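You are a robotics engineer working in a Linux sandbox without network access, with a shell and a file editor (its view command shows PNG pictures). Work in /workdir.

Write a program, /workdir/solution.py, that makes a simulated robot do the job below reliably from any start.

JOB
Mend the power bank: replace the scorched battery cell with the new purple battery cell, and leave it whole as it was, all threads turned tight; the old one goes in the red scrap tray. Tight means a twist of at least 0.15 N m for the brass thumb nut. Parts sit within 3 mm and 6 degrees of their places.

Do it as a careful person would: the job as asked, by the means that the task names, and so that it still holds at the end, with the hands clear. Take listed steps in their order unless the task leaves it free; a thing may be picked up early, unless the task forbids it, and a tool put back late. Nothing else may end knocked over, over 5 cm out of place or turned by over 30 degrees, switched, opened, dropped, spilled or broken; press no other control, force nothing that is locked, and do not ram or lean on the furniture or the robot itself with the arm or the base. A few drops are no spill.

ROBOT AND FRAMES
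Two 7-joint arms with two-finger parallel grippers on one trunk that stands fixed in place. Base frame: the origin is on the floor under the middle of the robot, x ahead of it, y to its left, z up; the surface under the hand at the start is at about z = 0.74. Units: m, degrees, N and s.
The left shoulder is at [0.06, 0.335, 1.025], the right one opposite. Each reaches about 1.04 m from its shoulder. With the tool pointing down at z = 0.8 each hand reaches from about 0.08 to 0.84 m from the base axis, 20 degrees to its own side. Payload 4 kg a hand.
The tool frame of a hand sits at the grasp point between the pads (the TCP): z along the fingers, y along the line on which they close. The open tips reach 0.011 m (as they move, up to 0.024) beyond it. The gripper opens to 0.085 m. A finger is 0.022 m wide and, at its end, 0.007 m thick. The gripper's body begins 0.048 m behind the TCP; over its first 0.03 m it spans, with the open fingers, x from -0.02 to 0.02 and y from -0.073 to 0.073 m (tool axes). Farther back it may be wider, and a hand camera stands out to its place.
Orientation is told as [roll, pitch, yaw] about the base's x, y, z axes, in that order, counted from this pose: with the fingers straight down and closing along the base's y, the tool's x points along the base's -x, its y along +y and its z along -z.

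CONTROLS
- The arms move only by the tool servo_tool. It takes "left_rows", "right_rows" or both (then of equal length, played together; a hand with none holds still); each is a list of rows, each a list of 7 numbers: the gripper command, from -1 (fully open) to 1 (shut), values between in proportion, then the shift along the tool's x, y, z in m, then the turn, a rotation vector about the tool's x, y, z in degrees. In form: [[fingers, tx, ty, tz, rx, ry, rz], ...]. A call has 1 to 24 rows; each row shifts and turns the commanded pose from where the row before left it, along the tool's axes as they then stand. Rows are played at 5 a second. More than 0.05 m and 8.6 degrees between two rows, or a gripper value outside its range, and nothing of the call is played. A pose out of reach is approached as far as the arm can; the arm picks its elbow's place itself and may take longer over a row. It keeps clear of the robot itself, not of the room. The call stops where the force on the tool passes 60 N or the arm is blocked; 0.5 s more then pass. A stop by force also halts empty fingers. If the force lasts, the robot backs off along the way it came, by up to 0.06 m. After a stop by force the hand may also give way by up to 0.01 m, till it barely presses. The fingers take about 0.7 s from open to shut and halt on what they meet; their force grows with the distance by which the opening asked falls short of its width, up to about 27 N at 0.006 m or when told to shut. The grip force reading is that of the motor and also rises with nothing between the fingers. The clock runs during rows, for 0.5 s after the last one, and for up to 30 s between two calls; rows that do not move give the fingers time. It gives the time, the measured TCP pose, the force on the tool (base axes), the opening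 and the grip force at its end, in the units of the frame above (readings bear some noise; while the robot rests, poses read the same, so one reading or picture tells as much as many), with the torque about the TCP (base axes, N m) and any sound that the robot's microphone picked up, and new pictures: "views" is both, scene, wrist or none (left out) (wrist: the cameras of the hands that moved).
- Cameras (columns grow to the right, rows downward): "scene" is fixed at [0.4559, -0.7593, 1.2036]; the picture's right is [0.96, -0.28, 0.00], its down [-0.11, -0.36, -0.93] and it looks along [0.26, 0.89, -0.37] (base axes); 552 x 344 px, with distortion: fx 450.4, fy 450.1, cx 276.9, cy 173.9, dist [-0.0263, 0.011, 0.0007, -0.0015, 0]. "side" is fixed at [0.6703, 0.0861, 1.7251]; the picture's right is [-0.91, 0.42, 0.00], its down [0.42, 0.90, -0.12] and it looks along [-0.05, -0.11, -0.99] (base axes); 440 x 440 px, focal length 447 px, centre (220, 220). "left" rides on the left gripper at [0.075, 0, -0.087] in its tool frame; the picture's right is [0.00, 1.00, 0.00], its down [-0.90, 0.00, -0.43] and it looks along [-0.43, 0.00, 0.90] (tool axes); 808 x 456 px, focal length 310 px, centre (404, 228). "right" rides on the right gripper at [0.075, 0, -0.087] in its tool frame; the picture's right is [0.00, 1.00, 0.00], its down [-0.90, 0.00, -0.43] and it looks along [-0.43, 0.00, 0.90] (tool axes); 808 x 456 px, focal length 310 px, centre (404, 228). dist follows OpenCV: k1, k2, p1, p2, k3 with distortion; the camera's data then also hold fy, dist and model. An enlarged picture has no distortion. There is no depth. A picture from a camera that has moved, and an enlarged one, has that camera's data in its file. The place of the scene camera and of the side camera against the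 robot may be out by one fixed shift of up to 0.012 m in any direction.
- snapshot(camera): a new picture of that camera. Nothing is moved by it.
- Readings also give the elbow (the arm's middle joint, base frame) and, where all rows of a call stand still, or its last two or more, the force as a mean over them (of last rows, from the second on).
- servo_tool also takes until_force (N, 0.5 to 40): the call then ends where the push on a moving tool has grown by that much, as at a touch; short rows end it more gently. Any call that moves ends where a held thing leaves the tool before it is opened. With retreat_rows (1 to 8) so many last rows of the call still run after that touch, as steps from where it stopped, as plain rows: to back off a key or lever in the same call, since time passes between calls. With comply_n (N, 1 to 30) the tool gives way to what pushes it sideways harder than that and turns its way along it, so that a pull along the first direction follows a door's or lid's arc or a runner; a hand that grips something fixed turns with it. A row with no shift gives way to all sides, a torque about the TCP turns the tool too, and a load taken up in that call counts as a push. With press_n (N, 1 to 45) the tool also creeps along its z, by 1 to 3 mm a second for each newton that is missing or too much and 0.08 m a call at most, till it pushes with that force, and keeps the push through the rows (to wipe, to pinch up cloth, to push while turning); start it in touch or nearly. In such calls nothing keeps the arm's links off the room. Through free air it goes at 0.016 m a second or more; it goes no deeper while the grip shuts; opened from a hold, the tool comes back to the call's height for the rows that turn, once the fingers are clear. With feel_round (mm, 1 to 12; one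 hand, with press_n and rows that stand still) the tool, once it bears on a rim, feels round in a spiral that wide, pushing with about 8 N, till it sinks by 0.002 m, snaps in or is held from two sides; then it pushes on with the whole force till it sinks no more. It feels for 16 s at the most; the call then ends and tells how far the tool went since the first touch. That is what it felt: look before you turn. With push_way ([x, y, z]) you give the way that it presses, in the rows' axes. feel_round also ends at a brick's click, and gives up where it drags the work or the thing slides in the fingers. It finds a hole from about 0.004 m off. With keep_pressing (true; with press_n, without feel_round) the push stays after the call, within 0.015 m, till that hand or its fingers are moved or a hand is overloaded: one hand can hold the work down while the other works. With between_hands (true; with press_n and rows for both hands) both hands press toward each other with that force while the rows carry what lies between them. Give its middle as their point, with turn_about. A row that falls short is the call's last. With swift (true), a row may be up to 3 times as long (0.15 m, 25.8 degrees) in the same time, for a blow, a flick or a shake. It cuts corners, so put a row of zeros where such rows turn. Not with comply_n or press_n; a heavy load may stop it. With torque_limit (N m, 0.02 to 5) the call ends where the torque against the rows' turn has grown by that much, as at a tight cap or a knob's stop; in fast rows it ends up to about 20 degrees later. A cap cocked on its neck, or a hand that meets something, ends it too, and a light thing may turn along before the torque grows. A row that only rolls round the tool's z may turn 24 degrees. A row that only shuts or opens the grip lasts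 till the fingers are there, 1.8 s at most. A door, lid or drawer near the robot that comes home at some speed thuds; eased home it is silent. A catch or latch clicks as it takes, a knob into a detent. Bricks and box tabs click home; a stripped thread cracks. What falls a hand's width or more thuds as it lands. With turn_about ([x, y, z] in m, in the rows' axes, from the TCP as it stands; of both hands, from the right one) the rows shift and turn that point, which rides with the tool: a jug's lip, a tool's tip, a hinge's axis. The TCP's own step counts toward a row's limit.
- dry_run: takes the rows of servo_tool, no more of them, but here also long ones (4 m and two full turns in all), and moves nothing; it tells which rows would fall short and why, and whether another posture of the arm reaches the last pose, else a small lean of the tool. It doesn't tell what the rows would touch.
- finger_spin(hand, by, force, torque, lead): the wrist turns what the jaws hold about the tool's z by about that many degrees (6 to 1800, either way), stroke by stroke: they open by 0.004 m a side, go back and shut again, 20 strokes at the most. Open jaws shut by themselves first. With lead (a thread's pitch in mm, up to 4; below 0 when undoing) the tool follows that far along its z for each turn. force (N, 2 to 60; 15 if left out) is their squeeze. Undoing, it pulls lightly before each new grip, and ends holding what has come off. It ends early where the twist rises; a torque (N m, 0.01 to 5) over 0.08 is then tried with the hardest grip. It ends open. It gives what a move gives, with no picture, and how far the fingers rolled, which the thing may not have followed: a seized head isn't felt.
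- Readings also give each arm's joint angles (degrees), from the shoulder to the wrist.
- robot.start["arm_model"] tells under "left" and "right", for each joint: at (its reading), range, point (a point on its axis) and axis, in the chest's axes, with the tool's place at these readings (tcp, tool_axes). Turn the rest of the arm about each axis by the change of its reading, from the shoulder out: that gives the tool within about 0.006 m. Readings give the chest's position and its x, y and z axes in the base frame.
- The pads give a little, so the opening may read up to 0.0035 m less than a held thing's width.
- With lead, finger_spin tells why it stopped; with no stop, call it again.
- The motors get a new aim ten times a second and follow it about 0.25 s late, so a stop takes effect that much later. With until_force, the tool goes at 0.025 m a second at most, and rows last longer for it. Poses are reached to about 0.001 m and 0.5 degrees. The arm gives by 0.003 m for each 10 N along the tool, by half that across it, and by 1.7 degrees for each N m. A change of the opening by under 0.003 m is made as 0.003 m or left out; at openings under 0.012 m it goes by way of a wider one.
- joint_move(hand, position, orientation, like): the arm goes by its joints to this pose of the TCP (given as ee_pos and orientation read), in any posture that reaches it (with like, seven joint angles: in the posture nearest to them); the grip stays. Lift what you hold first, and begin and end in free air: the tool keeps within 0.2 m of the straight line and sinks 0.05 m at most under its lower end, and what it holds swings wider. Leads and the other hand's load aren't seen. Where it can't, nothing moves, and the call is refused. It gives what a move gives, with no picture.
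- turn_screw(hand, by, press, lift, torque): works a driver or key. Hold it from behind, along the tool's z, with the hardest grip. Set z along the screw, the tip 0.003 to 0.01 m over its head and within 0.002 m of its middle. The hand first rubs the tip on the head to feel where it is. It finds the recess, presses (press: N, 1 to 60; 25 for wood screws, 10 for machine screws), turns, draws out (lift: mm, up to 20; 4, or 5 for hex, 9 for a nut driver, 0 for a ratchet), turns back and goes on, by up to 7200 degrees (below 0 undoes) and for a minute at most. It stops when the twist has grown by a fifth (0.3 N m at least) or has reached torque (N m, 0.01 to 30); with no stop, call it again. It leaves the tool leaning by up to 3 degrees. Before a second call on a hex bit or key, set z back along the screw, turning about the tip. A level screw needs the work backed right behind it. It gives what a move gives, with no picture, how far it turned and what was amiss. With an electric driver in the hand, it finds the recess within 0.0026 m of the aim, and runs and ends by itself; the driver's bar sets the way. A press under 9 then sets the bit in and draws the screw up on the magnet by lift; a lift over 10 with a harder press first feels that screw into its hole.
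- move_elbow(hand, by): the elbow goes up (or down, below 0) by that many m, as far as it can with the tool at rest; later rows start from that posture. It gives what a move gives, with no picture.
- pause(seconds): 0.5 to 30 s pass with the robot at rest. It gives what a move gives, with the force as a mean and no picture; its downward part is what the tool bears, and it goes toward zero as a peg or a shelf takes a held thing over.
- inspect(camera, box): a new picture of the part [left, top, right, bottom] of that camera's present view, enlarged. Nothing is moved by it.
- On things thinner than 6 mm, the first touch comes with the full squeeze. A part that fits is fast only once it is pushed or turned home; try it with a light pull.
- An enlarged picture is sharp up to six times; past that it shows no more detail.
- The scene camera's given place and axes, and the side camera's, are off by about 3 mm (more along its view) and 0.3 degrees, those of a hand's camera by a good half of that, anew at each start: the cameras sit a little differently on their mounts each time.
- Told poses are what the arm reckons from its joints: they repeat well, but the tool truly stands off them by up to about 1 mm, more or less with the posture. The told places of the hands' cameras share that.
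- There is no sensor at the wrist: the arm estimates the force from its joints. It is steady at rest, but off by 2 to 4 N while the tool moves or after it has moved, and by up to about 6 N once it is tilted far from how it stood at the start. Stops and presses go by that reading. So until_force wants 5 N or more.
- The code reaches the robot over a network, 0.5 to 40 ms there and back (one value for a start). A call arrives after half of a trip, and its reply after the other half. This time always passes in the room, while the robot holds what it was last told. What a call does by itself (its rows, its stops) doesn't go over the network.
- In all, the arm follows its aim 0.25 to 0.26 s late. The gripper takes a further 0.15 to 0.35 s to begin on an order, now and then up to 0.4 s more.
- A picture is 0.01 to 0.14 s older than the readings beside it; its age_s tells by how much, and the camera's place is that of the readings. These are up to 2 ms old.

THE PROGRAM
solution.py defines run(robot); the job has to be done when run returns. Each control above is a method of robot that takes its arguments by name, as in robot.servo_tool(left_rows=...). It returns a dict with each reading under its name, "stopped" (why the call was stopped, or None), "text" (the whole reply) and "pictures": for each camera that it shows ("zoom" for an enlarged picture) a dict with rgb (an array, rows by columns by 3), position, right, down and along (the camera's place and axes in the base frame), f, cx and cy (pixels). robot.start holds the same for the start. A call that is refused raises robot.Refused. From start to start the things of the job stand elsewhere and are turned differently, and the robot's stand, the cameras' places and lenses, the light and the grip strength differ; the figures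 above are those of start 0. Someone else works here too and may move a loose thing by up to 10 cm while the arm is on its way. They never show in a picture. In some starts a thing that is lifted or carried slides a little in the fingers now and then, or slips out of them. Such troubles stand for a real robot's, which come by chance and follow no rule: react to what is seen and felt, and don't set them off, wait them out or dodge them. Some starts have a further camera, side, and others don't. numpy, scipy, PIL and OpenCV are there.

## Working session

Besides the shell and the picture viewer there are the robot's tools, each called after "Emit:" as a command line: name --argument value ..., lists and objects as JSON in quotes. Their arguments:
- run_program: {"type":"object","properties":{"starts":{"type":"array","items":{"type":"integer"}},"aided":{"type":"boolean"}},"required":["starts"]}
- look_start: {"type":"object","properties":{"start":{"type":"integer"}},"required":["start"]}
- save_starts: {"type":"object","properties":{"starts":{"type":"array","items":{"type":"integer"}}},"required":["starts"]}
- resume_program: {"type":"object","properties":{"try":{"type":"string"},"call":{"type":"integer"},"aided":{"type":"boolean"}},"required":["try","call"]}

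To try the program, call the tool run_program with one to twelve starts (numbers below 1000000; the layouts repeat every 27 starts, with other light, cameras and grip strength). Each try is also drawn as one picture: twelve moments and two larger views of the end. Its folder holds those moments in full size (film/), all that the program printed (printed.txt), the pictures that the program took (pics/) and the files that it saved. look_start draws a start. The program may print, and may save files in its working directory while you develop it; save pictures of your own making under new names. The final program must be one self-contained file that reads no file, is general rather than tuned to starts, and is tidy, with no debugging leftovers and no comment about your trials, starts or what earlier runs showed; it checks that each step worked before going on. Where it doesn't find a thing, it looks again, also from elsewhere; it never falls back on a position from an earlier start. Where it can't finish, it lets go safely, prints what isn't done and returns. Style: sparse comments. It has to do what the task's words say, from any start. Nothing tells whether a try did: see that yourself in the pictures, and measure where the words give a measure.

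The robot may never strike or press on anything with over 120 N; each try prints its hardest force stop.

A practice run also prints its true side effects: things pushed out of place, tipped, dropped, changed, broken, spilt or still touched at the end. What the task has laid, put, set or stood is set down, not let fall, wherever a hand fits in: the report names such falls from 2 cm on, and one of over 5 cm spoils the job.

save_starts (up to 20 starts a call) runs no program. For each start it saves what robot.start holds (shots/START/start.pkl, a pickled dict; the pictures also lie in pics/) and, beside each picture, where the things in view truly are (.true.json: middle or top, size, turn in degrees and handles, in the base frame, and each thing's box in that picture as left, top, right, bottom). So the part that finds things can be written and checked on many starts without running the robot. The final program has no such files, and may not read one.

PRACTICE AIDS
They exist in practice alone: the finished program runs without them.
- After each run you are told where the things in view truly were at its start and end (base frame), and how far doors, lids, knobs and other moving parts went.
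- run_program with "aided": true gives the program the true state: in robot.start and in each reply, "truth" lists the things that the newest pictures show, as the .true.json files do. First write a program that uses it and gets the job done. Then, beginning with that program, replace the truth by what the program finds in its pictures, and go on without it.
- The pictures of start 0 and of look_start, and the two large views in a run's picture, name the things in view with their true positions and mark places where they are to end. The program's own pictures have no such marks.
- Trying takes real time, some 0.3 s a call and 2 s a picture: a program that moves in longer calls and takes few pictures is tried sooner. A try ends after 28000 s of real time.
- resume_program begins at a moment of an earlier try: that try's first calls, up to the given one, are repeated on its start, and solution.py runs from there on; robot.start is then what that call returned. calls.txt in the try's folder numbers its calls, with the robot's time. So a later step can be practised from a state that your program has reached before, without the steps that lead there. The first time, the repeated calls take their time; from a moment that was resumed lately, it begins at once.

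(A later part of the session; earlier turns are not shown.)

View /tmp/m.png

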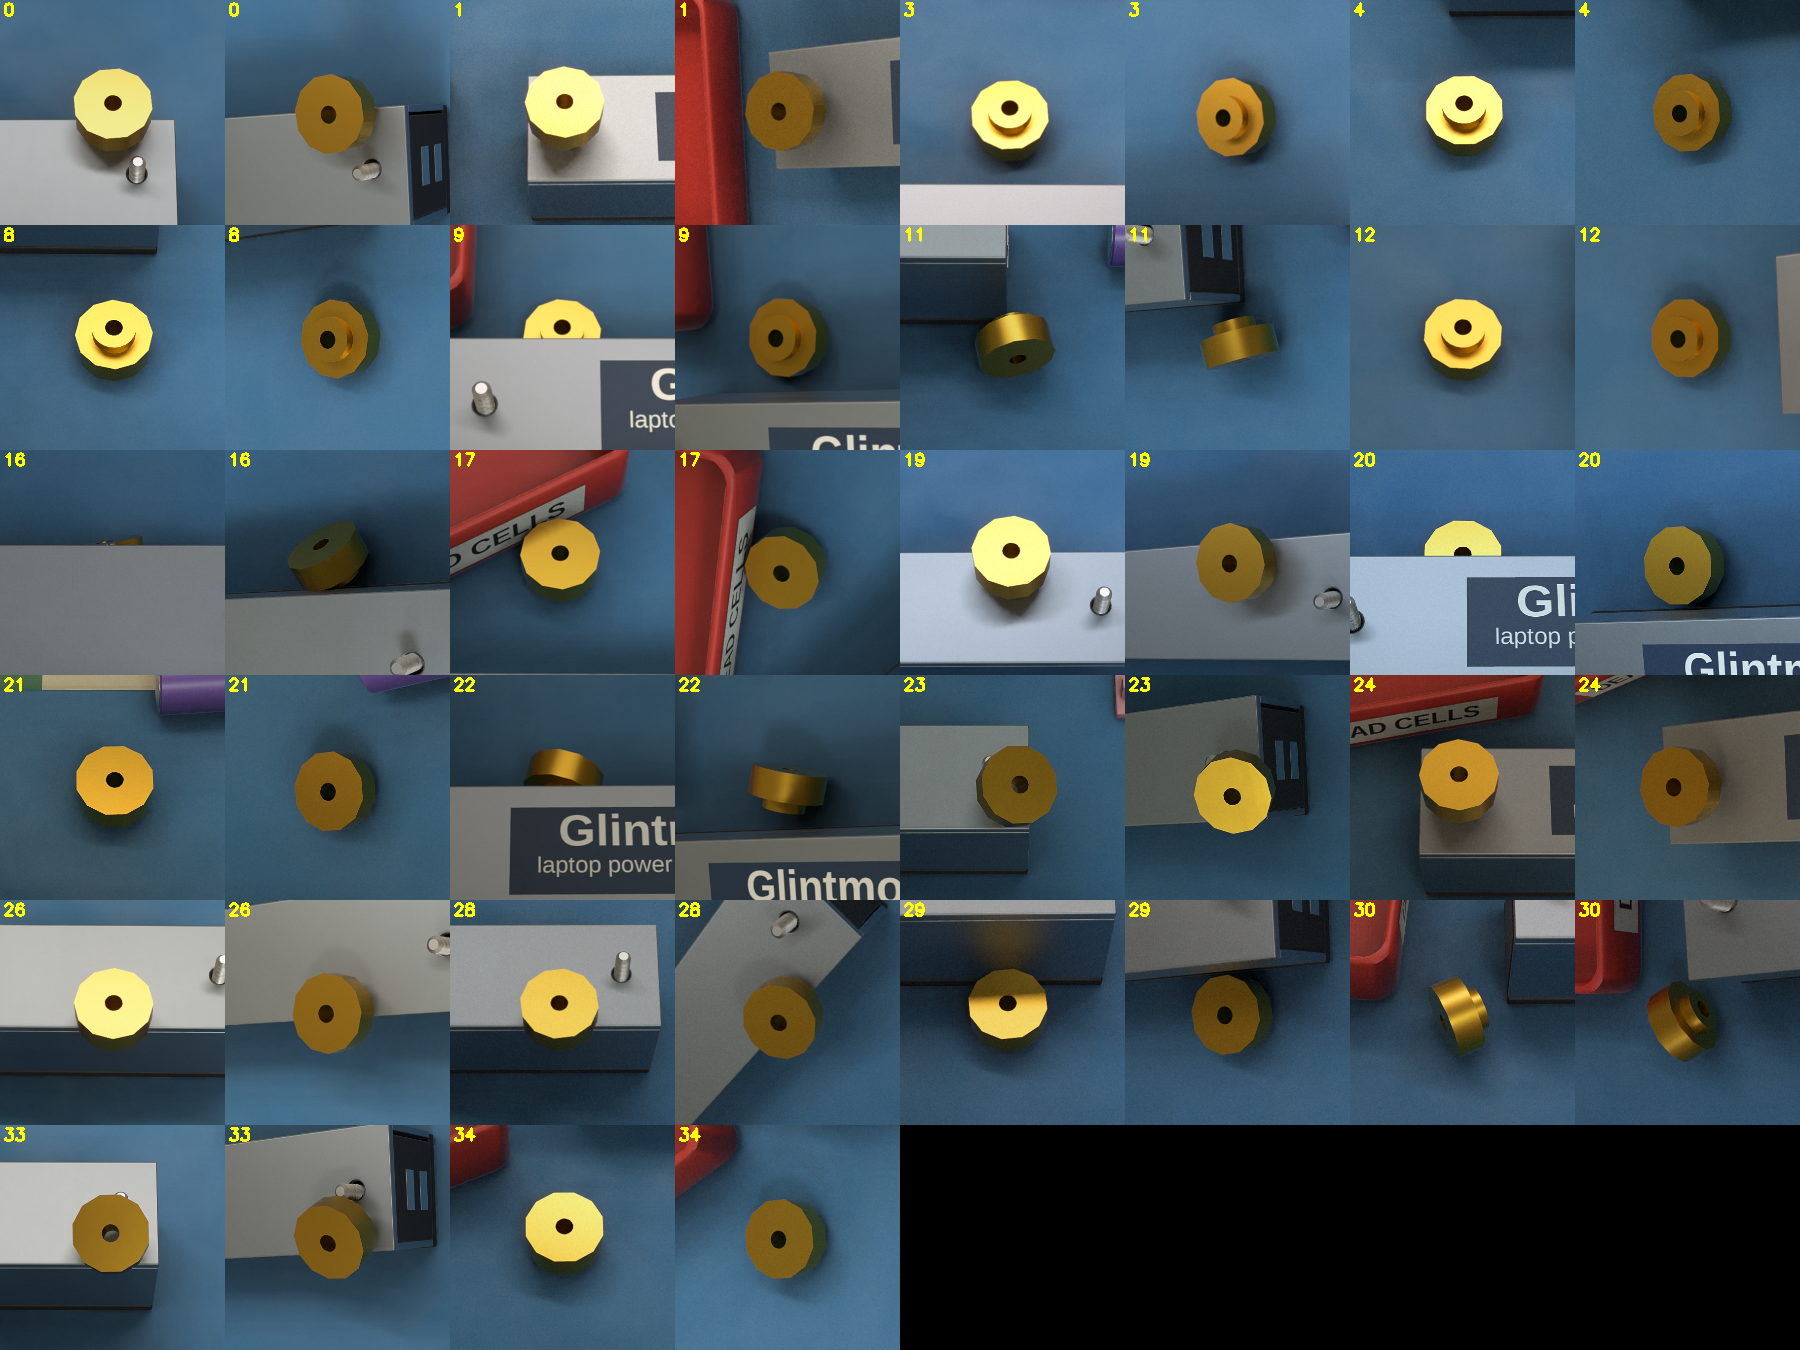

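```bash
cd /workdir && ls && wc -l src/*.py && cat build.sh && cat src/a_geom.py src/b_shape.py src/c_parts.py
```

```text
bb.py
build.sh
dev.py
dev_old.py
e1.py
e2.py
e3.py
ed.py
f.sh
fake.py
falls.py
lg.sh
lib0.py
lib1.py
m1.py
m2.py
m3.py
m4.py
m5.py
m6.py
m7.py
m8.py
m9.py
mont.py
mounts.pkl
old
pics
refit_all.py
runs
rv.py
shots
sm.sh
solution.py
src
st.py
start0
stop1.py
summ.py
t1.py
tw.py
v1.py
v2.py
x_arm.py
x_drop.py
  102 src/a_geom.py
  120 src/b_shape.py
  174 src/c_parts.py
  197 src/d_view.py
  196 src/e_hand.py
  127 src/f_things.py
  274 src/g_bench.py
  202 src/h_handling.py
  119 src/i_rescue.py
  331 src/j_job.py
   95 src/z_debug.py
 1937 total
#!/bin/bash
# build.sh [dev [extra.py]]
cd /workdir; cat src/[a-y]_*.py > solution.py
if [ "$1" = dev ]; then cat src/z_debug.py $2 >> solution.py; fi
python -c "import ast;ast.parse(open('solution.py').read())" && wc -l solution.py
"""Swap the scorched cell of the power bank for the new one and close the bank again.

Every thing is found in the hand cameras by fitting its edges. Shapes are given in mm in the
thing's own frame: x across, y along (the cells' plus ends point to -y), z up.
"""
import collections
import copy
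import functools
import itertools

import cv2
import numpy as np
from scipy.spatial.transform import Rotation

MM = 0.001
MAT_Z, TABLE_Z = 0.745, 0.74
X, Y, Z = np.eye(3)


class Setback(Exception):
    """A step went wrong and may be tried again."""


class Failed(Exception):
    """The job cannot go on."""


# ---------------------------------------------------------------- poses

def pose(position=(0, 0, 0), axes=np.eye(3)):
    T = np.eye(4)
    T[:3, :3], T[:3, 3] = axes, position
    return T


def turn(axis, degrees):
    return pose(axes=Rotation.from_rotvec(np.radians(degrees) * np.asarray(axis, float)).as_matrix())


def shift(x=0.0, y=0.0, z=0.0):
    """A shift given in mm."""
    return pose(np.array([x, y, z], float) * MM)


def twist(v):
    return pose(v[:3], Rotation.from_rotvec(v[3:]).as_matrix())


def untwist(T):
    return np.r_[T[:3, 3], Rotation.from_matrix(T[:3, :3]).as_rotvec()]


def inv(T):
    return pose(-T[:3, :3].T @ T[:3, 3], T[:3, :3].T)


def apply(T, points):
    return np.asarray(points) @ T[:3, :3].T + T[:3, 3]


def wrap(degrees):
    return (degrees + 180) % 360 - 180


def yaw_of(T):
    """Heading of a thing or a hand, from its y axis."""
    return np.degrees(np.arctan2(-T[0, 1], T[1, 1]))


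def tilt_of(T):
    return np.degrees(np.arccos(np.clip(T[2, 2], -1, 1)))


def level(x, y, z, yaw=0.0):
    return pose((x, y, z)) @ turn(Z, yaw)


def levelled(T):
    return level(*T[:3, 3], yaw_of(T))


def raised(T, mm):
    return shift(z=mm) @ T


def at_least(T, height):
    return raised(T, max(0, height - T[2, 3]) / MM)


def distance(A, B):
    return np.linalg.norm(A[:3, 3] - B[:3, 3]) / MM


def height_over(A, B):
    return (A[2, 3] - B[2, 3]) / MM


def spread(mm, degrees):
    return np.r_[np.broadcast_to(mm, 3) * MM, np.radians(np.broadcast_to(degrees, 3))]


DOWN = turn(Y, 180)


# ---------------------------------------------------------------- shapes

class Shape:
    """Edges and colours to look for, and the solid boxes that take up room."""

    def __init__(self, spacing=2.5):
        self.spacing = spacing
        self.marks = np.zeros((0, 5, 3))  # point, tangent, normals of the two faces that meet there, size of the detail
        self.solids = np.zeros((0, 2, 3))
        self.rods, self.patches = [], []

    def _add(self, points, tangents, face=(0, 0, 0), other_face=None, size=100):
        other_face = face if other_face is None else other_face
        columns = np.broadcast_arrays(points * MM, tangents, face, other_face, size * MM)
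        self.marks = np.vstack([self.marks, np.stack(columns, 1)])

    def line(self, a, b, spacing=None, **details):
        a, b = np.array(a, float), np.array(b, float)
        length = np.linalg.norm(b - a)
        n = max(2, int(length / (spacing or self.spacing)))
        self._add(a + np.outer((np.arange(n) + 1) / (n + 1), b - a), (b - a) / length, **details)

    def rect(self, xs, ys, z, spacing=None):
        size = min(np.ptp(xs), np.ptp(ys))
        for x in xs:
            self.line((x, ys[0], z), (x, ys[1], z), spacing, size=size)
        for y in ys:
            self.line((xs[0], y, z), (xs[1], y, z), min(spacing or self.spacing, 1.5), size=size)

    def ring(self, centre, radius, n=16):
        t = np.arange(n)[:, None] * 2 * np.pi / n
        self._add(centre + radius * (np.cos(t) * X + np.sin(t) * Y), np.cos(t) * Y - np.sin(t) * X, size=1.6 * radius)

    def hoop(self, centre, radius, end=0):
        """A circle round a cylinder that lies along y; end tells which way its end face looks."""
        t = np.arange(28)[:, None] * np.pi / 14
        out = np.cos(t) * X + np.sin(t) * Z
        self._add(centre + radius * out, np.cos(t) * Z - np.sin(t) * X, out, end * Y if end else out, 1.2 * radius)

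    def rod(self, a, b, radius, n):
        """A cylinder, whose outline depends on the eye."""
        self.rods.append((np.linspace(a, b, n) * MM, radius * MM))

    def solid(self, xs, ys, zs):
        self.solids = np.vstack([self.solids, np.sort([xs, ys, zs]).T[None] * MM])

    def box(self, xs, ys, zs, spacing=None):
        self.solid(xs, ys, zs)
        self.rect(xs, ys, zs[1], spacing)

    def patch(self, colour, xs, ys, z):
        self.patches.append((colour, np.array([(x, y, z) for x in xs for y in ys]) * MM))

    def carrying(self, other, offset):
        """This shape with another on it, of which the crosswise edges count."""
        shape, marks = copy.copy(self), other.marks[np.abs(other.marks[:, 1, 1]) < 0.3]
        marks[:, 0] += offset
        shape.marks, shape.solids = np.vstack([self.marks, marks]), np.vstack([self.solids, other.solids + offset])
        return shape

    def bounds(self):
        return self.solids[:, 0].min(0), self.solids[:, 1].max(0)

    def corners(self):
        return np.array(list(itertools.product(*zip(*self.bounds()))))

    def edges(self, eye, finest):
        """Points and tangents of the edges that face an eye, but for details under an angle."""
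        ray = eye - self.marks[:, 0]
        shown = np.einsum("nfk,nk->nf", self.marks[:, 2:4], ray).max(1) >= 0
        shown &= self.marks[:, 4, 0] > finest * np.linalg.norm(ray, axis=1)
        points, tangents = [self.marks[shown, 0]], [self.marks[shown, 1]]
        for axis, radius in self.rods:
            t = (axis[-1] - axis[0]) / np.linalg.norm(axis[-1] - axis[0])
            out = eye - axis[0]
            out -= (out @ t) * t
            c = min(radius / np.linalg.norm(out), 1)
            out /= np.linalg.norm(out)
            for side in (-1, 1):
                points.append(axis + radius * (c * out + side * np.sqrt(1 - c * c) * np.cross(t, out)))
                tangents.append(np.tile(t, (len(axis), 1)))
        return np.vstack(points), np.vstack(tangents)

    def hides(self, points, eye, margin):
        ray = (eye - points)[:, None]
        ray = np.where(np.abs(ray) < 1e-9, 1e-9, ray)
        t0 = (self.solids[:, 0] - margin - points[:, None]) / ray
        t1 = (self.solids[:, 1] + margin - points[:, None]) / ray
        enter, leave = np.minimum(t0, t1).max(2), np.maximum(t0, t1).min(2)
        return ((enter < leave) & (leave > 0) & (enter < 1)).any(1)

    def skin(self, spacing=9 * MM):
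        """Points along the edges of the solids."""
        points = []
        for low, high in self.solids:
            for k in range(3):
                ticks = [(a, b) for a, b in zip(low, high)]
                ticks[k] = np.linspace(low[k], high[k], 2 + int((high[k] - low[k]) / spacing))
                points += itertools.product(*ticks)
        return np.unique(np.array(points), axis=0)

    def gap_to(self, points):
        """Signed distance of points (own frame) from the solids."""
        gaps = np.full(points.shape[:-1], 1.0)
        for low, high in self.solids:
            d = np.maximum(low - points, points - high)
            gaps = np.minimum(gaps, np.linalg.norm(np.maximum(d, 0), axis=-1) + np.minimum(d.max(-1), 0))
        return gaps


def block(xs, ys, zs):
    shape = Shape()
    shape.solid(xs, ys, zs)
    return shape


def both(half):
    return -half, half


# ---------------------------------------------------------------- the things of the job (mm)

SLOTS, PIN_Y, STUD_Y = (-71, 0, 71), 35.5, 121
CELL_Z, CELL_RADIUS, PLATE_Z, DIVIDER_Z = 13.25, 9.3, 4, 22.75
MARK_X, MARK_Y, MARK_Z = -14.5, 13.07, 4.45
NUT_Z, NUT_HEIGHT, THREAD_LENGTH, PITCH = 39, 13, 5, 0.8


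def cell_shape(colour):
    shape = Shape()
    shape.rod((0, -30, 0), (0, 29, 0), CELL_RADIUS, 26)
    shape.hoop((0, -32.8, 0), 3.42, -1)
    shape.hoop((0, -31.9, 0), 8.6, -1)
    shape.hoop((0, -24.35, 0), CELL_RADIUS)
    shape.hoop((0, 31.9, 0), 9.2, 1)
    shape.solid(both(8.9), both(31), both(2.2))
    shape.solid(both(2.2), both(31), both(8.9))
    shape.solid(both(6.4), both(31), both(6.4))
    shape.patch(colour, (-3, 3), (-16, -2, 3, 18, 24), 5)
    if colour == "purple":
        shape.patch("red", (-2.5, 0, 2.5), (-28,), 7.8)
    return shape


def base_shape(filled):
    """The bank's base, with sound cells in the slots named."""
    shape = Shape(1.5)
    shape.box(both(20.07), both(134), (0, PLATE_Z - 0.8), 4)
    for k in (-1, 1):
        shape.box(both(16.87), (k * 105.15, k * 133.8), (0, 35.4), 2)
        shape.box(both(12.93), (k * PIN_Y - 1.9, k * PIN_Y + 1.9), (0, DIVIDER_Z))
        shape.ring((0, k * PIN_Y, 33.75), 0.88, 8)
        shape.rod((0, k * STUD_Y, 38.5), (0, k * STUD_Y, 46), 2.5, 6)
        shape.solid(both(1.7), (k * STUD_Y - 1.7, k * STUD_Y + 1.7), (0, 49))
        shape.solid(both(0.7), (k * PIN_Y - 0.7, k * PIN_Y + 0.7), (0, 33.75))
        shape.patch("dark", both(9), (k * 111, k * 128), 35.4)
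    for slot in SLOTS:
        for i, j in itertools.product((-1, 1), repeat=2):
            shape.box((i * 9.33, i * 11.32), (slot + j * 19.1, slot + j * 31.33), (0, 15.6), 3)
            corner = np.array([MARK_X + i * 0.9, slot - MARK_Y + j * 0.9, MARK_Z])
            shape.line(corner, corner + 2.3 * i * X, size=1.6)
            shape.line(corner, corner + 2.3 * j * Y, size=1.6)
        shape.rect((MARK_X - 0.9, MARK_X + 0.9), (slot + MARK_Y - 3.2, slot + MARK_Y + 3.2), MARK_Z)
        if slot in filled:
            shape.rod((0, slot - 28, CELL_Z), (0, slot + 29, CELL_Z), CELL_RADIUS + 0.1, 24)
            for y, end in ((-31.35, -1), (-24.2, 0), (31.95, 1)):
                shape.hoop((0, slot + y, CELL_Z), CELL_RADIUS + 0.1, end)
            shape.solid(both(8.8), (slot - 31, slot + 31), (0, CELL_Z + 2))
            shape.solid(both(6.4), (slot - 31, slot + 31), (0, CELL_Z + 6.4))
    return shape


def cover_shape():
    shape = Shape(4)
    shape.solid(both(20.1), both(134), (0, 35))
    shape.rect(both(12.8), (0.15, 89.6), 35.6)
    for k in (-1, 1):
        shape.line((k * 20.1, -134, 35), (k * 20.1, 134, 35), face=-k * X)  # a bevel blurs the near edge
        shape.line((-20.1, k * 134, 35), (20.1, k * 134, 35), 1.5)
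        shape.ring((0, k * STUD_Y, 35), 3.25, 10)
    shape.patch("dark", (-11, -1, 11), (3, 87), 35)
    shape.patch("light", both(8), (-20, -55, -90), 35)
    return shape


def retainer_shape():
    shape = Shape(3)
    shape.box(both(12.15), both(102.5), (0, 6))
    for k in (-1, 1):
        shape.ring((0, k * PIN_Y, 6), 2.42, 16)
    shape.patch("light", both(7), (-92, -75, -55, -20, 20, 55, 75, 92), 6)
    return shape


def board_shape():
    shape = Shape(2)
    shape.box(both(15.1), both(65), (0, 1.6))
    shape.box(both(13.05), both(12.95), (0, 6.6))
    shape.box(both(10.4), (-62.2, -47.9), (0, 5.85))
    for k in (-1, 1):
        shape.ring((0, k * PIN_Y, 1.6), 2.45, 12)
    shape.patch("green", both(9), (-42, -25, 25, 40), 1.6)
    shape.patch("yellow", both(5), (-58, -53), 5.85)
    return shape


def nut_shape():
    shape = Shape(1.6)
    corners = [12.62 * np.array([np.cos(a), np.sin(a), 0]) for a in np.arange(13) * np.pi / 6]
    for a, b in zip(corners, corners[1:]):
        shape.line(a + 13 * Z, b + 13 * Z)
        shape.line(a + 4.1 * Z, b + 4.1 * Z, 3, face=a + b)
    shape.ring((0, 0, 13), 2.74)
    shape.solid(both(11.7), both(4), (4.1, 13))
    shape.solid(both(4), both(11.7), (4.1, 13))
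    shape.solid(both(8.7), both(8.7), (4.1, 13))
    shape.solid(both(5), both(5), (0, 13))
    shape.patch("yellow", both(6), both(6), 13)
    return shape


def stud_shape():
    """A stud's end as it stands out of the cover, from the cover's top."""
    shape = Shape()
    shape.rod((0, 0, 2), (0, 0, 7.5), 2.5, 10)
    shape.ring((0, 0, 10), 1.55, 16)
    shape.solid(both(1.7), both(1.7), (0, 10))
    return shape


def tray_shape():
    shape = Shape(3)
    for k in (-1, 1):
        shape.line((k * 39.5, -50, 25), (k * 39.5, 50, 25))
        shape.line((-30, k * 59.5, 25), (30, k * 59.5, 25), 2)
        shape.solid((k * 35, k * 39.5), both(59.5), (0, 25))
        shape.solid(both(39.5), (k * 55, k * 59.5), (0, 25))
    shape.patch("red", (-27, 0, 27), (-46, -15, 15, 46), 18)
    return shape


def cradle_shape():
    shape = Shape(2)
    shape.box(both(22), both(30), (0, 3))
    for i, j in itertools.product((-1, 1), repeat=2):
        shape.solid((i * 8, i * 18), (j * 18, j * 27), (0, 11))
    shape.patch("pink", (-15, 0, 15), (-12, 0, 12), 3)
    return shape


def mat_shape():
    shape = Shape(6)
    shape.box(both(125), both(260), (-5, 0))
    shape.patch("blue", both(110), np.linspace(-245, 245, 9), 0)
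    return shape


def tip_reach(gap):
    """How far the fingertips stand beyond the TCP at an opening."""
    return np.sqrt(57.15 ** 2 - (gap / 2 - 4.9) ** 2) - 32.8


@functools.lru_cache(None)
def finger_shape(gap):
    shape, inner, tip = Shape(), gap / 2, tip_reach(gap)
    for k in (-1, 1):
        shape.solid(both(11), (k * inner, k * (inner + 7)), (tip - 38, tip))
        shape.solid(both(8), (k * inner, k * (inner + 12)), (tip - 36, tip - 5))
        shape.solid(both(14), (k * inner, k * (inner + 22)), (tip - 50, tip - 36))
        shape.solid(both(20), (k * (inner / 2 + 5), k * (inner / 2 + 58)), (-85, tip - 47))
    shape.solid(both(20), both(40), (-85, -50))
    return shape


@functools.lru_cache(None)
def hand_points(gap):
    """Points on the fingers, the wrist and the camera, in the tool frame."""
    wrist, camera = block(both(40), both(40), (-250, -85)), block((50, 100), both(62), (-130, -74))
    return np.vstack([finger_shape(gap).skin(12 * MM), wrist.skin(40 * MM), camera.skin(30 * MM)])


def fingertip_shape(gap):
    """The outline of the open fingertips as the hand's camera sees it."""
    shape, tip = Shape(1), tip_reach(gap) + 0.9
    for k in (-1, 1):
        y = k * (gap / 2 + 0.5)
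        shape.line((-7.4, y, tip), (6.4, y, tip))
        shape.line((-11.5, y, tip - 5), (-11.5, y, tip - 33), 2)
        shape.line((10.5, y + k * 6.4, tip - 4), (10.5, y + k * 6.4, tip - 12))
        shape.line((9.5, y + k * 2, tip - 2.15), (9.5, y + k * 6, tip - 2.15), 0.5)
    shape.solid(both(20), both(40), (-85, -50))
    return shape
```

```bash
cd /workdir && cat src/d_view.py src/e_hand.py
```

```text
# ---------------------------------------------------------------- pictures and edge fitting

FINEST = 4.5  # pixels
COLOURS = {  # ranges of hue, saturation and value
    "blue": ((190, 228), (0.28, 1), (0.1, 1)),
    "purple": ((238, 300), (0.18, 1), (0.12, 1)),
    "red": ((-20, 14), (0.45, 1), (0.2, 1)),
    "pink": ((-40, 14), (0.12, 0.45), (0.35, 1)),
    "brown": ((14, 42), (0.3, 1), (0.1, 0.8)),
    "yellow": ((25, 75), (0.3, 1), (0.2, 1)),
    "green": ((100, 180), (0.12, 1), (0.1, 1)),
    "light": ((-40, 320), (0, 0.33), (0.22, 1)),
    "dark": ((-40, 320), (0, 1), (0, 0.5)),
}


class View:
    """A picture with its camera's pose, and the things known to stand in the way."""

    def __init__(self, picture, camera, blockers=()):
        self.rgb, self.camera, self.blockers = picture["rgb"], camera, list(blockers)
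        self.f, self.centre = picture["f"], np.array([picture["cx"], picture["cy"]]) - 0.5
        self.size = np.array(self.rgb.shape[1::-1])
        tone = cv2.GaussianBlur(16 * np.sqrt(self.rgb.astype(np.float32) + 6), (0, 0), 0.8)
        self.gx = cv2.Sobel(tone, -1, 1, 0, scale=1 / 8)
        self.gy = cv2.Sobel(tone, -1, 0, 1, scale=1 / 8)
        self.grain = max(0.25, float(np.median(np.linalg.norm(self.gx[::4, ::4], axis=2))))
        self.hsv = cv2.cvtColor(cv2.GaussianBlur(self.rgb.astype(np.float32) / 255, (0, 0), 1), cv2.COLOR_RGB2HSV)
        self.hsv[..., 0] -= 360 * (self.hsv[..., 0] > 320)
        self._maps = {}

    def project(self, points):
        q = apply(inv(self.camera), points)
        return q[..., :2] / np.maximum(q[..., 2:], 1e-3) * self.f + self.centre

    def pixels(self, points):
        """Rows and columns in a map with a blank border."""
        uv = np.clip(self.project(points) + 1.5, 0, self.size + 1).astype(np.int32)
        return uv[..., 1], uv[..., 0]

    def scale(self, point):
        """Pixels to the mm at a point."""
        return self.f * MM / max(apply(inv(self.camera), point)[2], 0.03)

    def clear(self, points, others=()):
        uv = self.project(points)
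        seen = ((uv > 4) & (uv < self.size - 5)).all(1)
        for shape, T in [*self.blockers, *others]:
            seen &= ~shape.hides(apply(inv(T), points), apply(inv(T), self.camera[:3, 3]), 1.2 * MM)
        return seen

    def edges(self, shape, T, others=(), anywhere=False):
        """The shape's edge points in sight (own frame), their normals in the picture, and which run along y."""
        eye = apply(inv(T), self.camera[:3, 3])
        points, tangents = shape.edges(eye, FINEST / self.f)
        seen = ~shape.hides(points, eye, -0.25 * MM) & (anywhere or self.clear(apply(T, points), others))
        points, tangents = points[seen], tangents[seen]
        t = self.project(apply(T, points + tangents * 1e-4)) - self.project(apply(T, points))
        t /= np.linalg.norm(t, axis=1, keepdims=True) + 1e-12
        return points, np.c_[-t[:, 1], t[:, 0]], np.abs(tangents[:, 1]) > 0.72

    def mask(self, colour):
        if colour not in self._maps:
            low, high = np.array(COLOURS[colour]).T
            mask = ((self.hsv >= low) & (self.hsv <= high)).all(2)
            if colour == "yellow":
                mask |= self.hsv[..., 2] > np.clip(0.93 * self.hsv[..., 2].max(), 0.7, 0.9)  # glare on the brass
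            self._maps[colour] = np.pad(mask, 1)
        return self._maps[colour]

    def share(self, colour, points):
        return float(self.mask(colour)[self.pixels(points)].mean())

    def colour_match(self, shape, T, others=()):
        """The share of the shape's patches in sight that have their colours; None if none is in sight."""
        shares = []
        for colour, points in shape.patches:
            points = apply(T, points)
            seen = self.clear(points, others)
            if seen.sum() >= 0.4 * len(seen):
                shares.append(min(1, self.share(colour, points[seen]) * (1.6 if colour == "brown" else 1)))
        return float(np.mean(shares)) if shares else None

    def edge_maps(self, blur):
        """How clearly an edge runs near each pixel, for eight directions."""
        if blur not in self._maps:
            xx, xy, yy = ((a * b).sum(2) for a, b in ((self.gx, self.gx), (self.gx, self.gy), (self.gy, self.gy)))
            maps = []
            for a in np.arange(8) * np.pi / 8:
                across = np.maximum((xx - yy) * np.cos(2 * a) + 2 * xy * np.sin(2 * a), 0)
                m = across ** 2 / ((xx + yy + 1e-6) * (xx + yy + (4 * self.grain) ** 2))
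                m = cv2.dilate(m.astype(np.float32), np.ones((blur, blur), np.uint8))
                maps.append(np.pad(cv2.GaussianBlur(m, (0, 0), 0.4 * blur), 1))
            self._maps[blur] = np.array(maps)
        return self._maps[blur]

    def nearest_edges(self, uv, normals, reach):
        """Offsets along the normals to the best edge within reach, and whether there is one."""
        steps = np.linspace(-reach, reach, 2 * int(2 * reach) + 3)
        along = np.c_[normals[:, 1], -normals[:, 0]]
        across = sideways = 0
        for k in (-1.5, 0, 1.5):
            at = ((uv + k * along)[:, None] + steps[:, None] * normals[:, None]).astype(np.float32)
            gx, gy = (cv2.remap(g, at[..., 0], at[..., 1], cv2.INTER_CUBIC, borderMode=cv2.BORDER_REPLICATE)
                      for g in (self.gx, self.gy))
            across = across + (gx * normals[:, :1, None] + gy * normals[:, 1:, None]) / 3
            sideways = sideways + (gx * along[:, :1, None] + gy * along[:, 1:, None]) / 3
        m, sideways = np.linalg.norm(across, axis=2), np.linalg.norm(sideways, axis=2)
        mid = m[:, 1:-1]
        peak = (mid > m[:, :-2]) & (mid >= m[:, 2:]) & (mid > 2.5 * self.grain) & (mid > 2 * sideways[:, 1:-1])
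        merit = peak * np.sqrt(mid) * np.exp(-0.8 * (steps[1:-1] / reach) ** 2)
        i, best = np.arange(len(uv)), merit.argmax(1) + 1
        a, b, c = m[i, best - 1], m[i, best], m[i, best + 1]
        fraction = np.clip(0.5 * (a - c) / np.minimum(a - 2 * b + c, -1e-6), -0.5, 0.5)
        return steps[best] + fraction * (steps[1] - steps[0]), merit.max(1) > 0


def search(shape, T, view, play, swing, step, others=(), taken=()):
    """The pose that matches edges and colours best, on a grid of shifts across the shape's z and turns about it."""
    maps = view.edge_maps(2 * int(0.5 * step * view.scale(T[:3, 3]) + 0.3) + 1)
    ticks = step * MM * np.arange(-(play // step), play // step + 1)
    grid = np.array(list(itertools.product(ticks, ticks, [0])))
    moves = (grid @ T[:3, :3].T)[:, None]
    bias = -0.04 * np.linalg.norm(grid, axis=1) / (play * MM)
    for point in taken:
        bias -= np.linalg.norm((T[:3, 3] + moves[:, 0] - point)[:, :2], axis=1) < 15 * MM
    stride = np.degrees(1.3 * step * MM / np.linalg.norm(shape.marks[:, 0], axis=1).max())
    wide, best = play > 30, (-np.inf, T)
    patches = [(colour, points[wide | view.clear(apply(T, points), others)]) for colour, points in shape.patches]
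    for angle in np.linspace(-swing, swing, 2 * int(np.ceil(swing / stride)) + 1):
        turned = T @ turn(Z, angle)
        points, normals, lengthwise = view.edges(shape, turned, others, wide)
        direction = np.round(np.arctan2(normals[:, 1], normals[:, 0]) / np.pi * 8).astype(int) % 8
        score = bias - 0.02 * abs(angle) / max(swing, 1)
        for group in map(np.flatnonzero, (lengthwise, ~lengthwise)):
            if len(group) > 3:
                group = group[::1 + len(group) // (36 if wide else 120)]
                rows, columns = view.pixels(apply(turned, points[group]) + moves)
                score = score + maps[direction[group], rows, columns].mean(1) / 2
        for colour, points in patches:
            if len(points):
                matched = view.mask(colour)[view.pixels(apply(turned, points) + moves)]
                score = score + matched.mean(1) * 0.6 / len(patches)
        if score.max() > best[0]:
            best = score.max(), T @ pose(grid[score.argmax()]) @ turn(Z, angle)
    return best[1]


def refine(shape, T, views, slack, others=()):
    """Fit the pose to the nearest edges. Returns it with the share of edge points that were met."""
    anchor = T
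    for reach in (1.6, 1.1, 0.7, 0.5, 0.5):
        matches, groups, hits = [], [], []
        for view in views:
            points, normals, lengthwise = view.edges(shape, T, others)
            if len(points):
                scale = view.scale(apply(T, points).mean(0))
                uv = view.project(apply(T, points))
                offset, found = view.nearest_edges(uv, normals, max(1.5, reach * scale))
                target = (uv * normals).sum(1) + offset
                matches.append((view, points[found], normals[found], target[found], max(0.45, 0.2 * reach * scale)))
                groups += list(lengthwise)
                hits += list(found)
        if sum(hits) < 10:
            return T, 0.0

        def misfit(P):
            return np.concatenate([((v.project(apply(P, p)) * n).sum(1) - t) / s for v, p, n, t, s in matches])

        for _ in range(4):
            r = misfit(T)
            J = np.array([(misfit(T @ twist(1e-6 * e)) - r) / 1e-6 for e in np.eye(6)]).T
            w = 0.25 / (1 + (r / 1.5) ** 2) ** 2
            away = untwist(inv(anchor) @ T)
            T = T @ twist(-np.linalg.solve((J.T * w) @ J + np.diag(slack ** -2.0), (J.T * w) @ r + away / slack ** 2))
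    groups, hits = np.array(groups), np.array(hits)
    hits[hits] = np.abs(misfit(T)) < 2.5
    return T, min(hits[group].sum() / max(group.sum(), 8) for group in (groups, ~groups))


def fit(shape, T, views, play, swing, slack, others=(), taken=()):
    """Find a shape within play (mm) and swing (degrees) of a pose. Returns its pose and a score from 0 to 1."""
    guess, step = T, np.clip(play / 10, 0.7, 4)
    while True:
        T = search(shape, T, views[0], play, swing, step, others, taken)
        if step < 1.1:
            break
        play, step = 1.6 * step, max(0.7, step / 2.5)
        swing = min(swing, np.degrees(1.3 * play * MM / np.linalg.norm(shape.marks[:, 0], axis=1).max()))
    results = []
    for start in (T,) if len(taken) or distance(T, guess) > 12 else (T, guess):
        T, met = refine(shape, start, views, slack, others)
        colours = views[0].colour_match(shape, T, others)
        results.append((T, met if colours is None else min(met, 1.5 * colours ** 2)))
    return results[-1] if results[-1][1] > results[0][1] + 0.05 else results[0]


# ---------------------------------------------------------------- hands

ARM_LENGTH, HAND_LENGTH = 0.73, 0.3095
WORKING_YAWS = (62, 298)  # the wrist's roll ends near a yaw of 0, so the hands turn by way of 180
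WIDE_OPEN = 85


def tool_pose(position, yaw, lean=(0, 0, 0)):
    return pose(position, Rotation.from_rotvec(lean).as_matrix()) @ turn(Z, yaw) @ DOWN


def attitude(T):
    """A tool's yaw (0 to 360) and its lean (a rotation vector)."""
    axis = np.cross(-Z, T[:3, 2])
    lean = axis * np.arccos(np.clip(-T[2, 2], -1, 1)) / max(np.linalg.norm(axis), 1e-9)
    return yaw_of(Rotation.from_rotvec(-lean).as_matrix() @ T[:3, :3]) % 360, lean


def tips_on(T, yaw, lean, gap):
    """The tool pose that sets the lowest edge of the fingertips on a point."""
    edge = np.sign(lean) * (7 + 4 * np.sin(np.radians(abs(lean))))
    return T @ turn(Z, yaw) @ DOWN @ turn(Y, lean) @ shift(x=edge, z=-tip_reach(gap))


class Hand:
    def __init__(self, robot, name):
        self.robot, self.name, self.side = robot, name, 1 if name == "left" else -1
        self.shoulder = np.array([0.06, 0.335 * self.side, 1.025])
        self.easy_yaw = 180 - 20 * self.side
        self.load = self.grip = self.held = self.other = None
        self.bracing = False
        self.read(robot.start)
        self.aim, self.opening = self.pose, WIDE_OPEN
        picture = robot.start["pictures"][name]
        axes = Rotation.from_matrix(np.array([picture[k] for k in ("right", "down", "along")]).T).as_matrix()
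        self.mount = inv(self.pose) @ pose(picture["position"], axes)

    def read(self, reply):
        axes = Rotation.from_euler("xyz", reply[self.name + "_orientation"], degrees=True).as_matrix()
        self.pose = pose(reply[self.name + "_ee_pos"], axes) @ DOWN
        self.gap = reply[self.name + "_finger_gap"] / MM
        self.torque = reply[self.name + "_wrist_torque"][2]
        self.roll = reply[self.name + "_joint angles"][6]
        self.stopped = reply["stopped"]
        if self.load:
            if self.gap < self.grip.width - 4 or "left the tool" in (self.stopped or ""):
                lost, self.load = self.load, None
                self.aim, lost.astray = self.pose, True
                raise Setback(f"the {lost.name} slipped from the fingers")
            self.load.pose = self.pose @ self.held

    def call(self, control, **arguments):
        try:
            reply = getattr(self.robot, control)(**arguments)
        except self.robot.Refused as refusal:
            self.aim = self.pose
            raise Setback(f"{control} was refused: {refusal}") from None
        self.read(reply)
        if self.stopped or "out of reach" in reply["text"] or control in ("joint_move", "finger_spin"):
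            self.aim = self.pose
        return reply

    def stretch(self, T, offsets=0):
        """How far the wrist is from the shoulder."""
        return np.linalg.norm(T[:3, 3] + offsets - HAND_LENGTH * T[:3, 2] - self.shoulder, axis=-1)

    def can_work_at(self, T, offsets=0):
        within_reach = self.stretch(raised(T, 55), offsets) < ARM_LENGTH
        return within_reach & (WORKING_YAWS[0] < attitude(T)[0] < WORKING_YAWS[1])

    def yaw(self):
        """The tool's yaw, counted on past 0 and 360 as the wrist has rolled."""
        by_roll = self.easy_yaw - self.side * self.roll
        return by_roll + wrap(attitude(self.aim)[0] - by_roll)

    def way(self, start, end, fractions):
        (yaw0, lean0), (yaw1, lean1) = attitude(start), attitude(end)
        if abs(wrap(yaw1 - yaw0)) < 5:
            yaw0 = yaw1 + wrap(yaw0 - yaw1)
        elif start is self.aim:
            yaw0 = self.yaw()
        return [tool_pose((start + s * (end - start))[:3, 3], yaw0 + s * (yaw1 - yaw0), lean0 + s * (lean1 - lean0))
                for s in fractions]

    def play(self, poses, **options):
        """Go through poses. Returns whether the arm ran to the end."""
        for i in range(0, len(poses), 24):
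            rows = []
            for T in poses[i:i + 24]:
                step, self.aim = untwist(inv(self.aim) @ T), T
                rows.append([float(v) for v in (1 - 2 * self.opening / WIDE_OPEN, *step[:3], *np.degrees(step[3:]))])
            self.call("servo_tool", **{self.name + "_rows": rows}, **options)
            if self.stopped:
                return False
        return True

    def move(self, *waypoints, stride=None):
        poses, start, stride = [], self.aim, stride or (28 if self.load else 45)
        for end in waypoints:
            fine = self.way(start, end, np.linspace(0, 1, 9))
            turned = sum(np.degrees(np.linalg.norm(untwist(inv(a) @ b)[3:])) for a, b in zip(fine, fine[1:]))
            n = int(np.ceil(max(distance(start, end) / stride, turned / 8)))
            steps = np.r_[0.4, np.ones(n), 0.3]
            if distance(start, end) > 0.2 or turned > 0.1:
                poses += self.way(start, end, np.cumsum(steps) / steps.sum())
                start = end
        if not self.play(poses):
            raise Setback(f"the {self.name} arm was stopped: {self.stopped}")

    def rise(self, mm, stride=None):
        self.move(raised(self.aim, mm), stride=stride)

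    def settle(self, target, degrees=0.4):
        """Move to a pose and work off the steady part of what the readings say is left."""
        self.move(target)
        if distance(self.pose, target) > 3:
            self.play([target] * 5)
        for gain in (0.8, 0.5, 0.35):
            error = np.clip(untwist(inv(self.pose) @ target), -spread(8, 3), spread(8, 3))
            error[3:] *= np.degrees(np.abs(error[3:])) > (0.4, 0.4, degrees)
            if np.linalg.norm(error[:2]) < 0.4 * MM and not error[3:].any():
                break
            self.play([self.aim @ twist(gain * error)] * 2)
            self.aim = target
        if distance(self.pose, target) > 4:
            raise Setback(f"the {self.name} hand does not reach its place")

    def feel(self, target, force=6):
        """Creep straight toward a pose. Returns whether something was touched on the way."""
        length = distance(self.aim, target)
        left = np.r_[np.arange(length - 5, 10, -5), np.arange(min(length - 1, 10), 0, -2), 0]
        return not self.play(self.way(self.aim, target, 1 - left / max(length, 1e-6)), until_force=force)

    def lower(self, target, force=6):
        """Go down till the hand bears on something. Returns how far (mm) it stays above the target."""
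        self.feel(raised(target, -2 - 0.6 * force), force)
        return height_over(self.pose, target)

    def feel_in(self, target):
        """Let a held part that bears on a rim feel its way in. Returns how far (mm) it stays above the target."""
        self.play([self.aim] * 2, press_n=8, feel_round=3)
        self.aim = self.pose
        return height_over(self.pose, target)

    def open(self, opening):
        self.load = None
        if opening != self.opening:
            self.opening = opening
            self.play([self.aim])

    def shut(self):
        self.opening = 0
        self.play([self.aim])

    def take(self, part, grip):
        self.load, self.grip, self.held = part, grip, inv(grip.tool)
        part.seated = False

    def twirl(self, degrees, pitch=0):
        """Turn about the tool's axis, clockwise from above, following a thread."""
        angles = np.linspace(0, degrees, int(np.ceil(abs(degrees) / 16)) + 1)[1:]
        if not self.play([self.aim @ shift(z=pitch * a / 360) @ turn(Z, a) for a in angles]):
            raise Setback(f"the {self.name} hand was stopped in a turn: {self.stopped}")

    def body(self):
        things = [(finger_shape(round(self.gap)), self.pose)]
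        return things + ([(self.load.shape, self.load.pose)] if self.load else [])

    def look(self, point=None, size=None):
        """A picture from the hand's camera, enlarged round a point so that size (mm) fits in."""
        if point is None:
            picture = self.robot.snapshot(camera=self.name)["pictures"][self.name]
        else:
            wide = self.robot.start["pictures"][self.name]
            q = apply(inv(self.pose @ self.mount), point)
            frame = np.array(wide["rgb"].shape[1::-1])
            half = frame / 2 * np.clip(wide["f"] * size * MM / q[2] / frame[1], 0.18, 1)
            centre = np.clip(q[:2] / q[2] * wide["f"] + (wide["cx"], wide["cy"]), half, frame - half)
            box = [int(round(v)) for v in (*(centre - half), *(centre + half))]
            picture = self.robot.inspect(camera=self.name, box=box)["pictures"]["zoom"]
        return View(picture, self.pose @ self.mount, self.body()[:1] + self.other.body())

    def calibrate(self):
        """Correct the camera's place on the hand by where it sees the open fingertips."""
        self.open(WIDE_OPEN)
        view = self.look(apply(self.pose, -8 * MM * X), 80)
        view.camera, view.blockers = self.mount, []
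        shape = fingertip_shape(self.gap)
        fits = [fit(shape, pose(self.mount[:3, 2] * depth * MM), [view], 5, 0, spread(4, 0.15))
                for depth in np.arange(-6, 7, 1.5)]
        T, score = max(fits, key=lambda result: result[1])
        if score > 0.8:
            self.mount = inv(T) @ self.mount
        return score > 0.8
```

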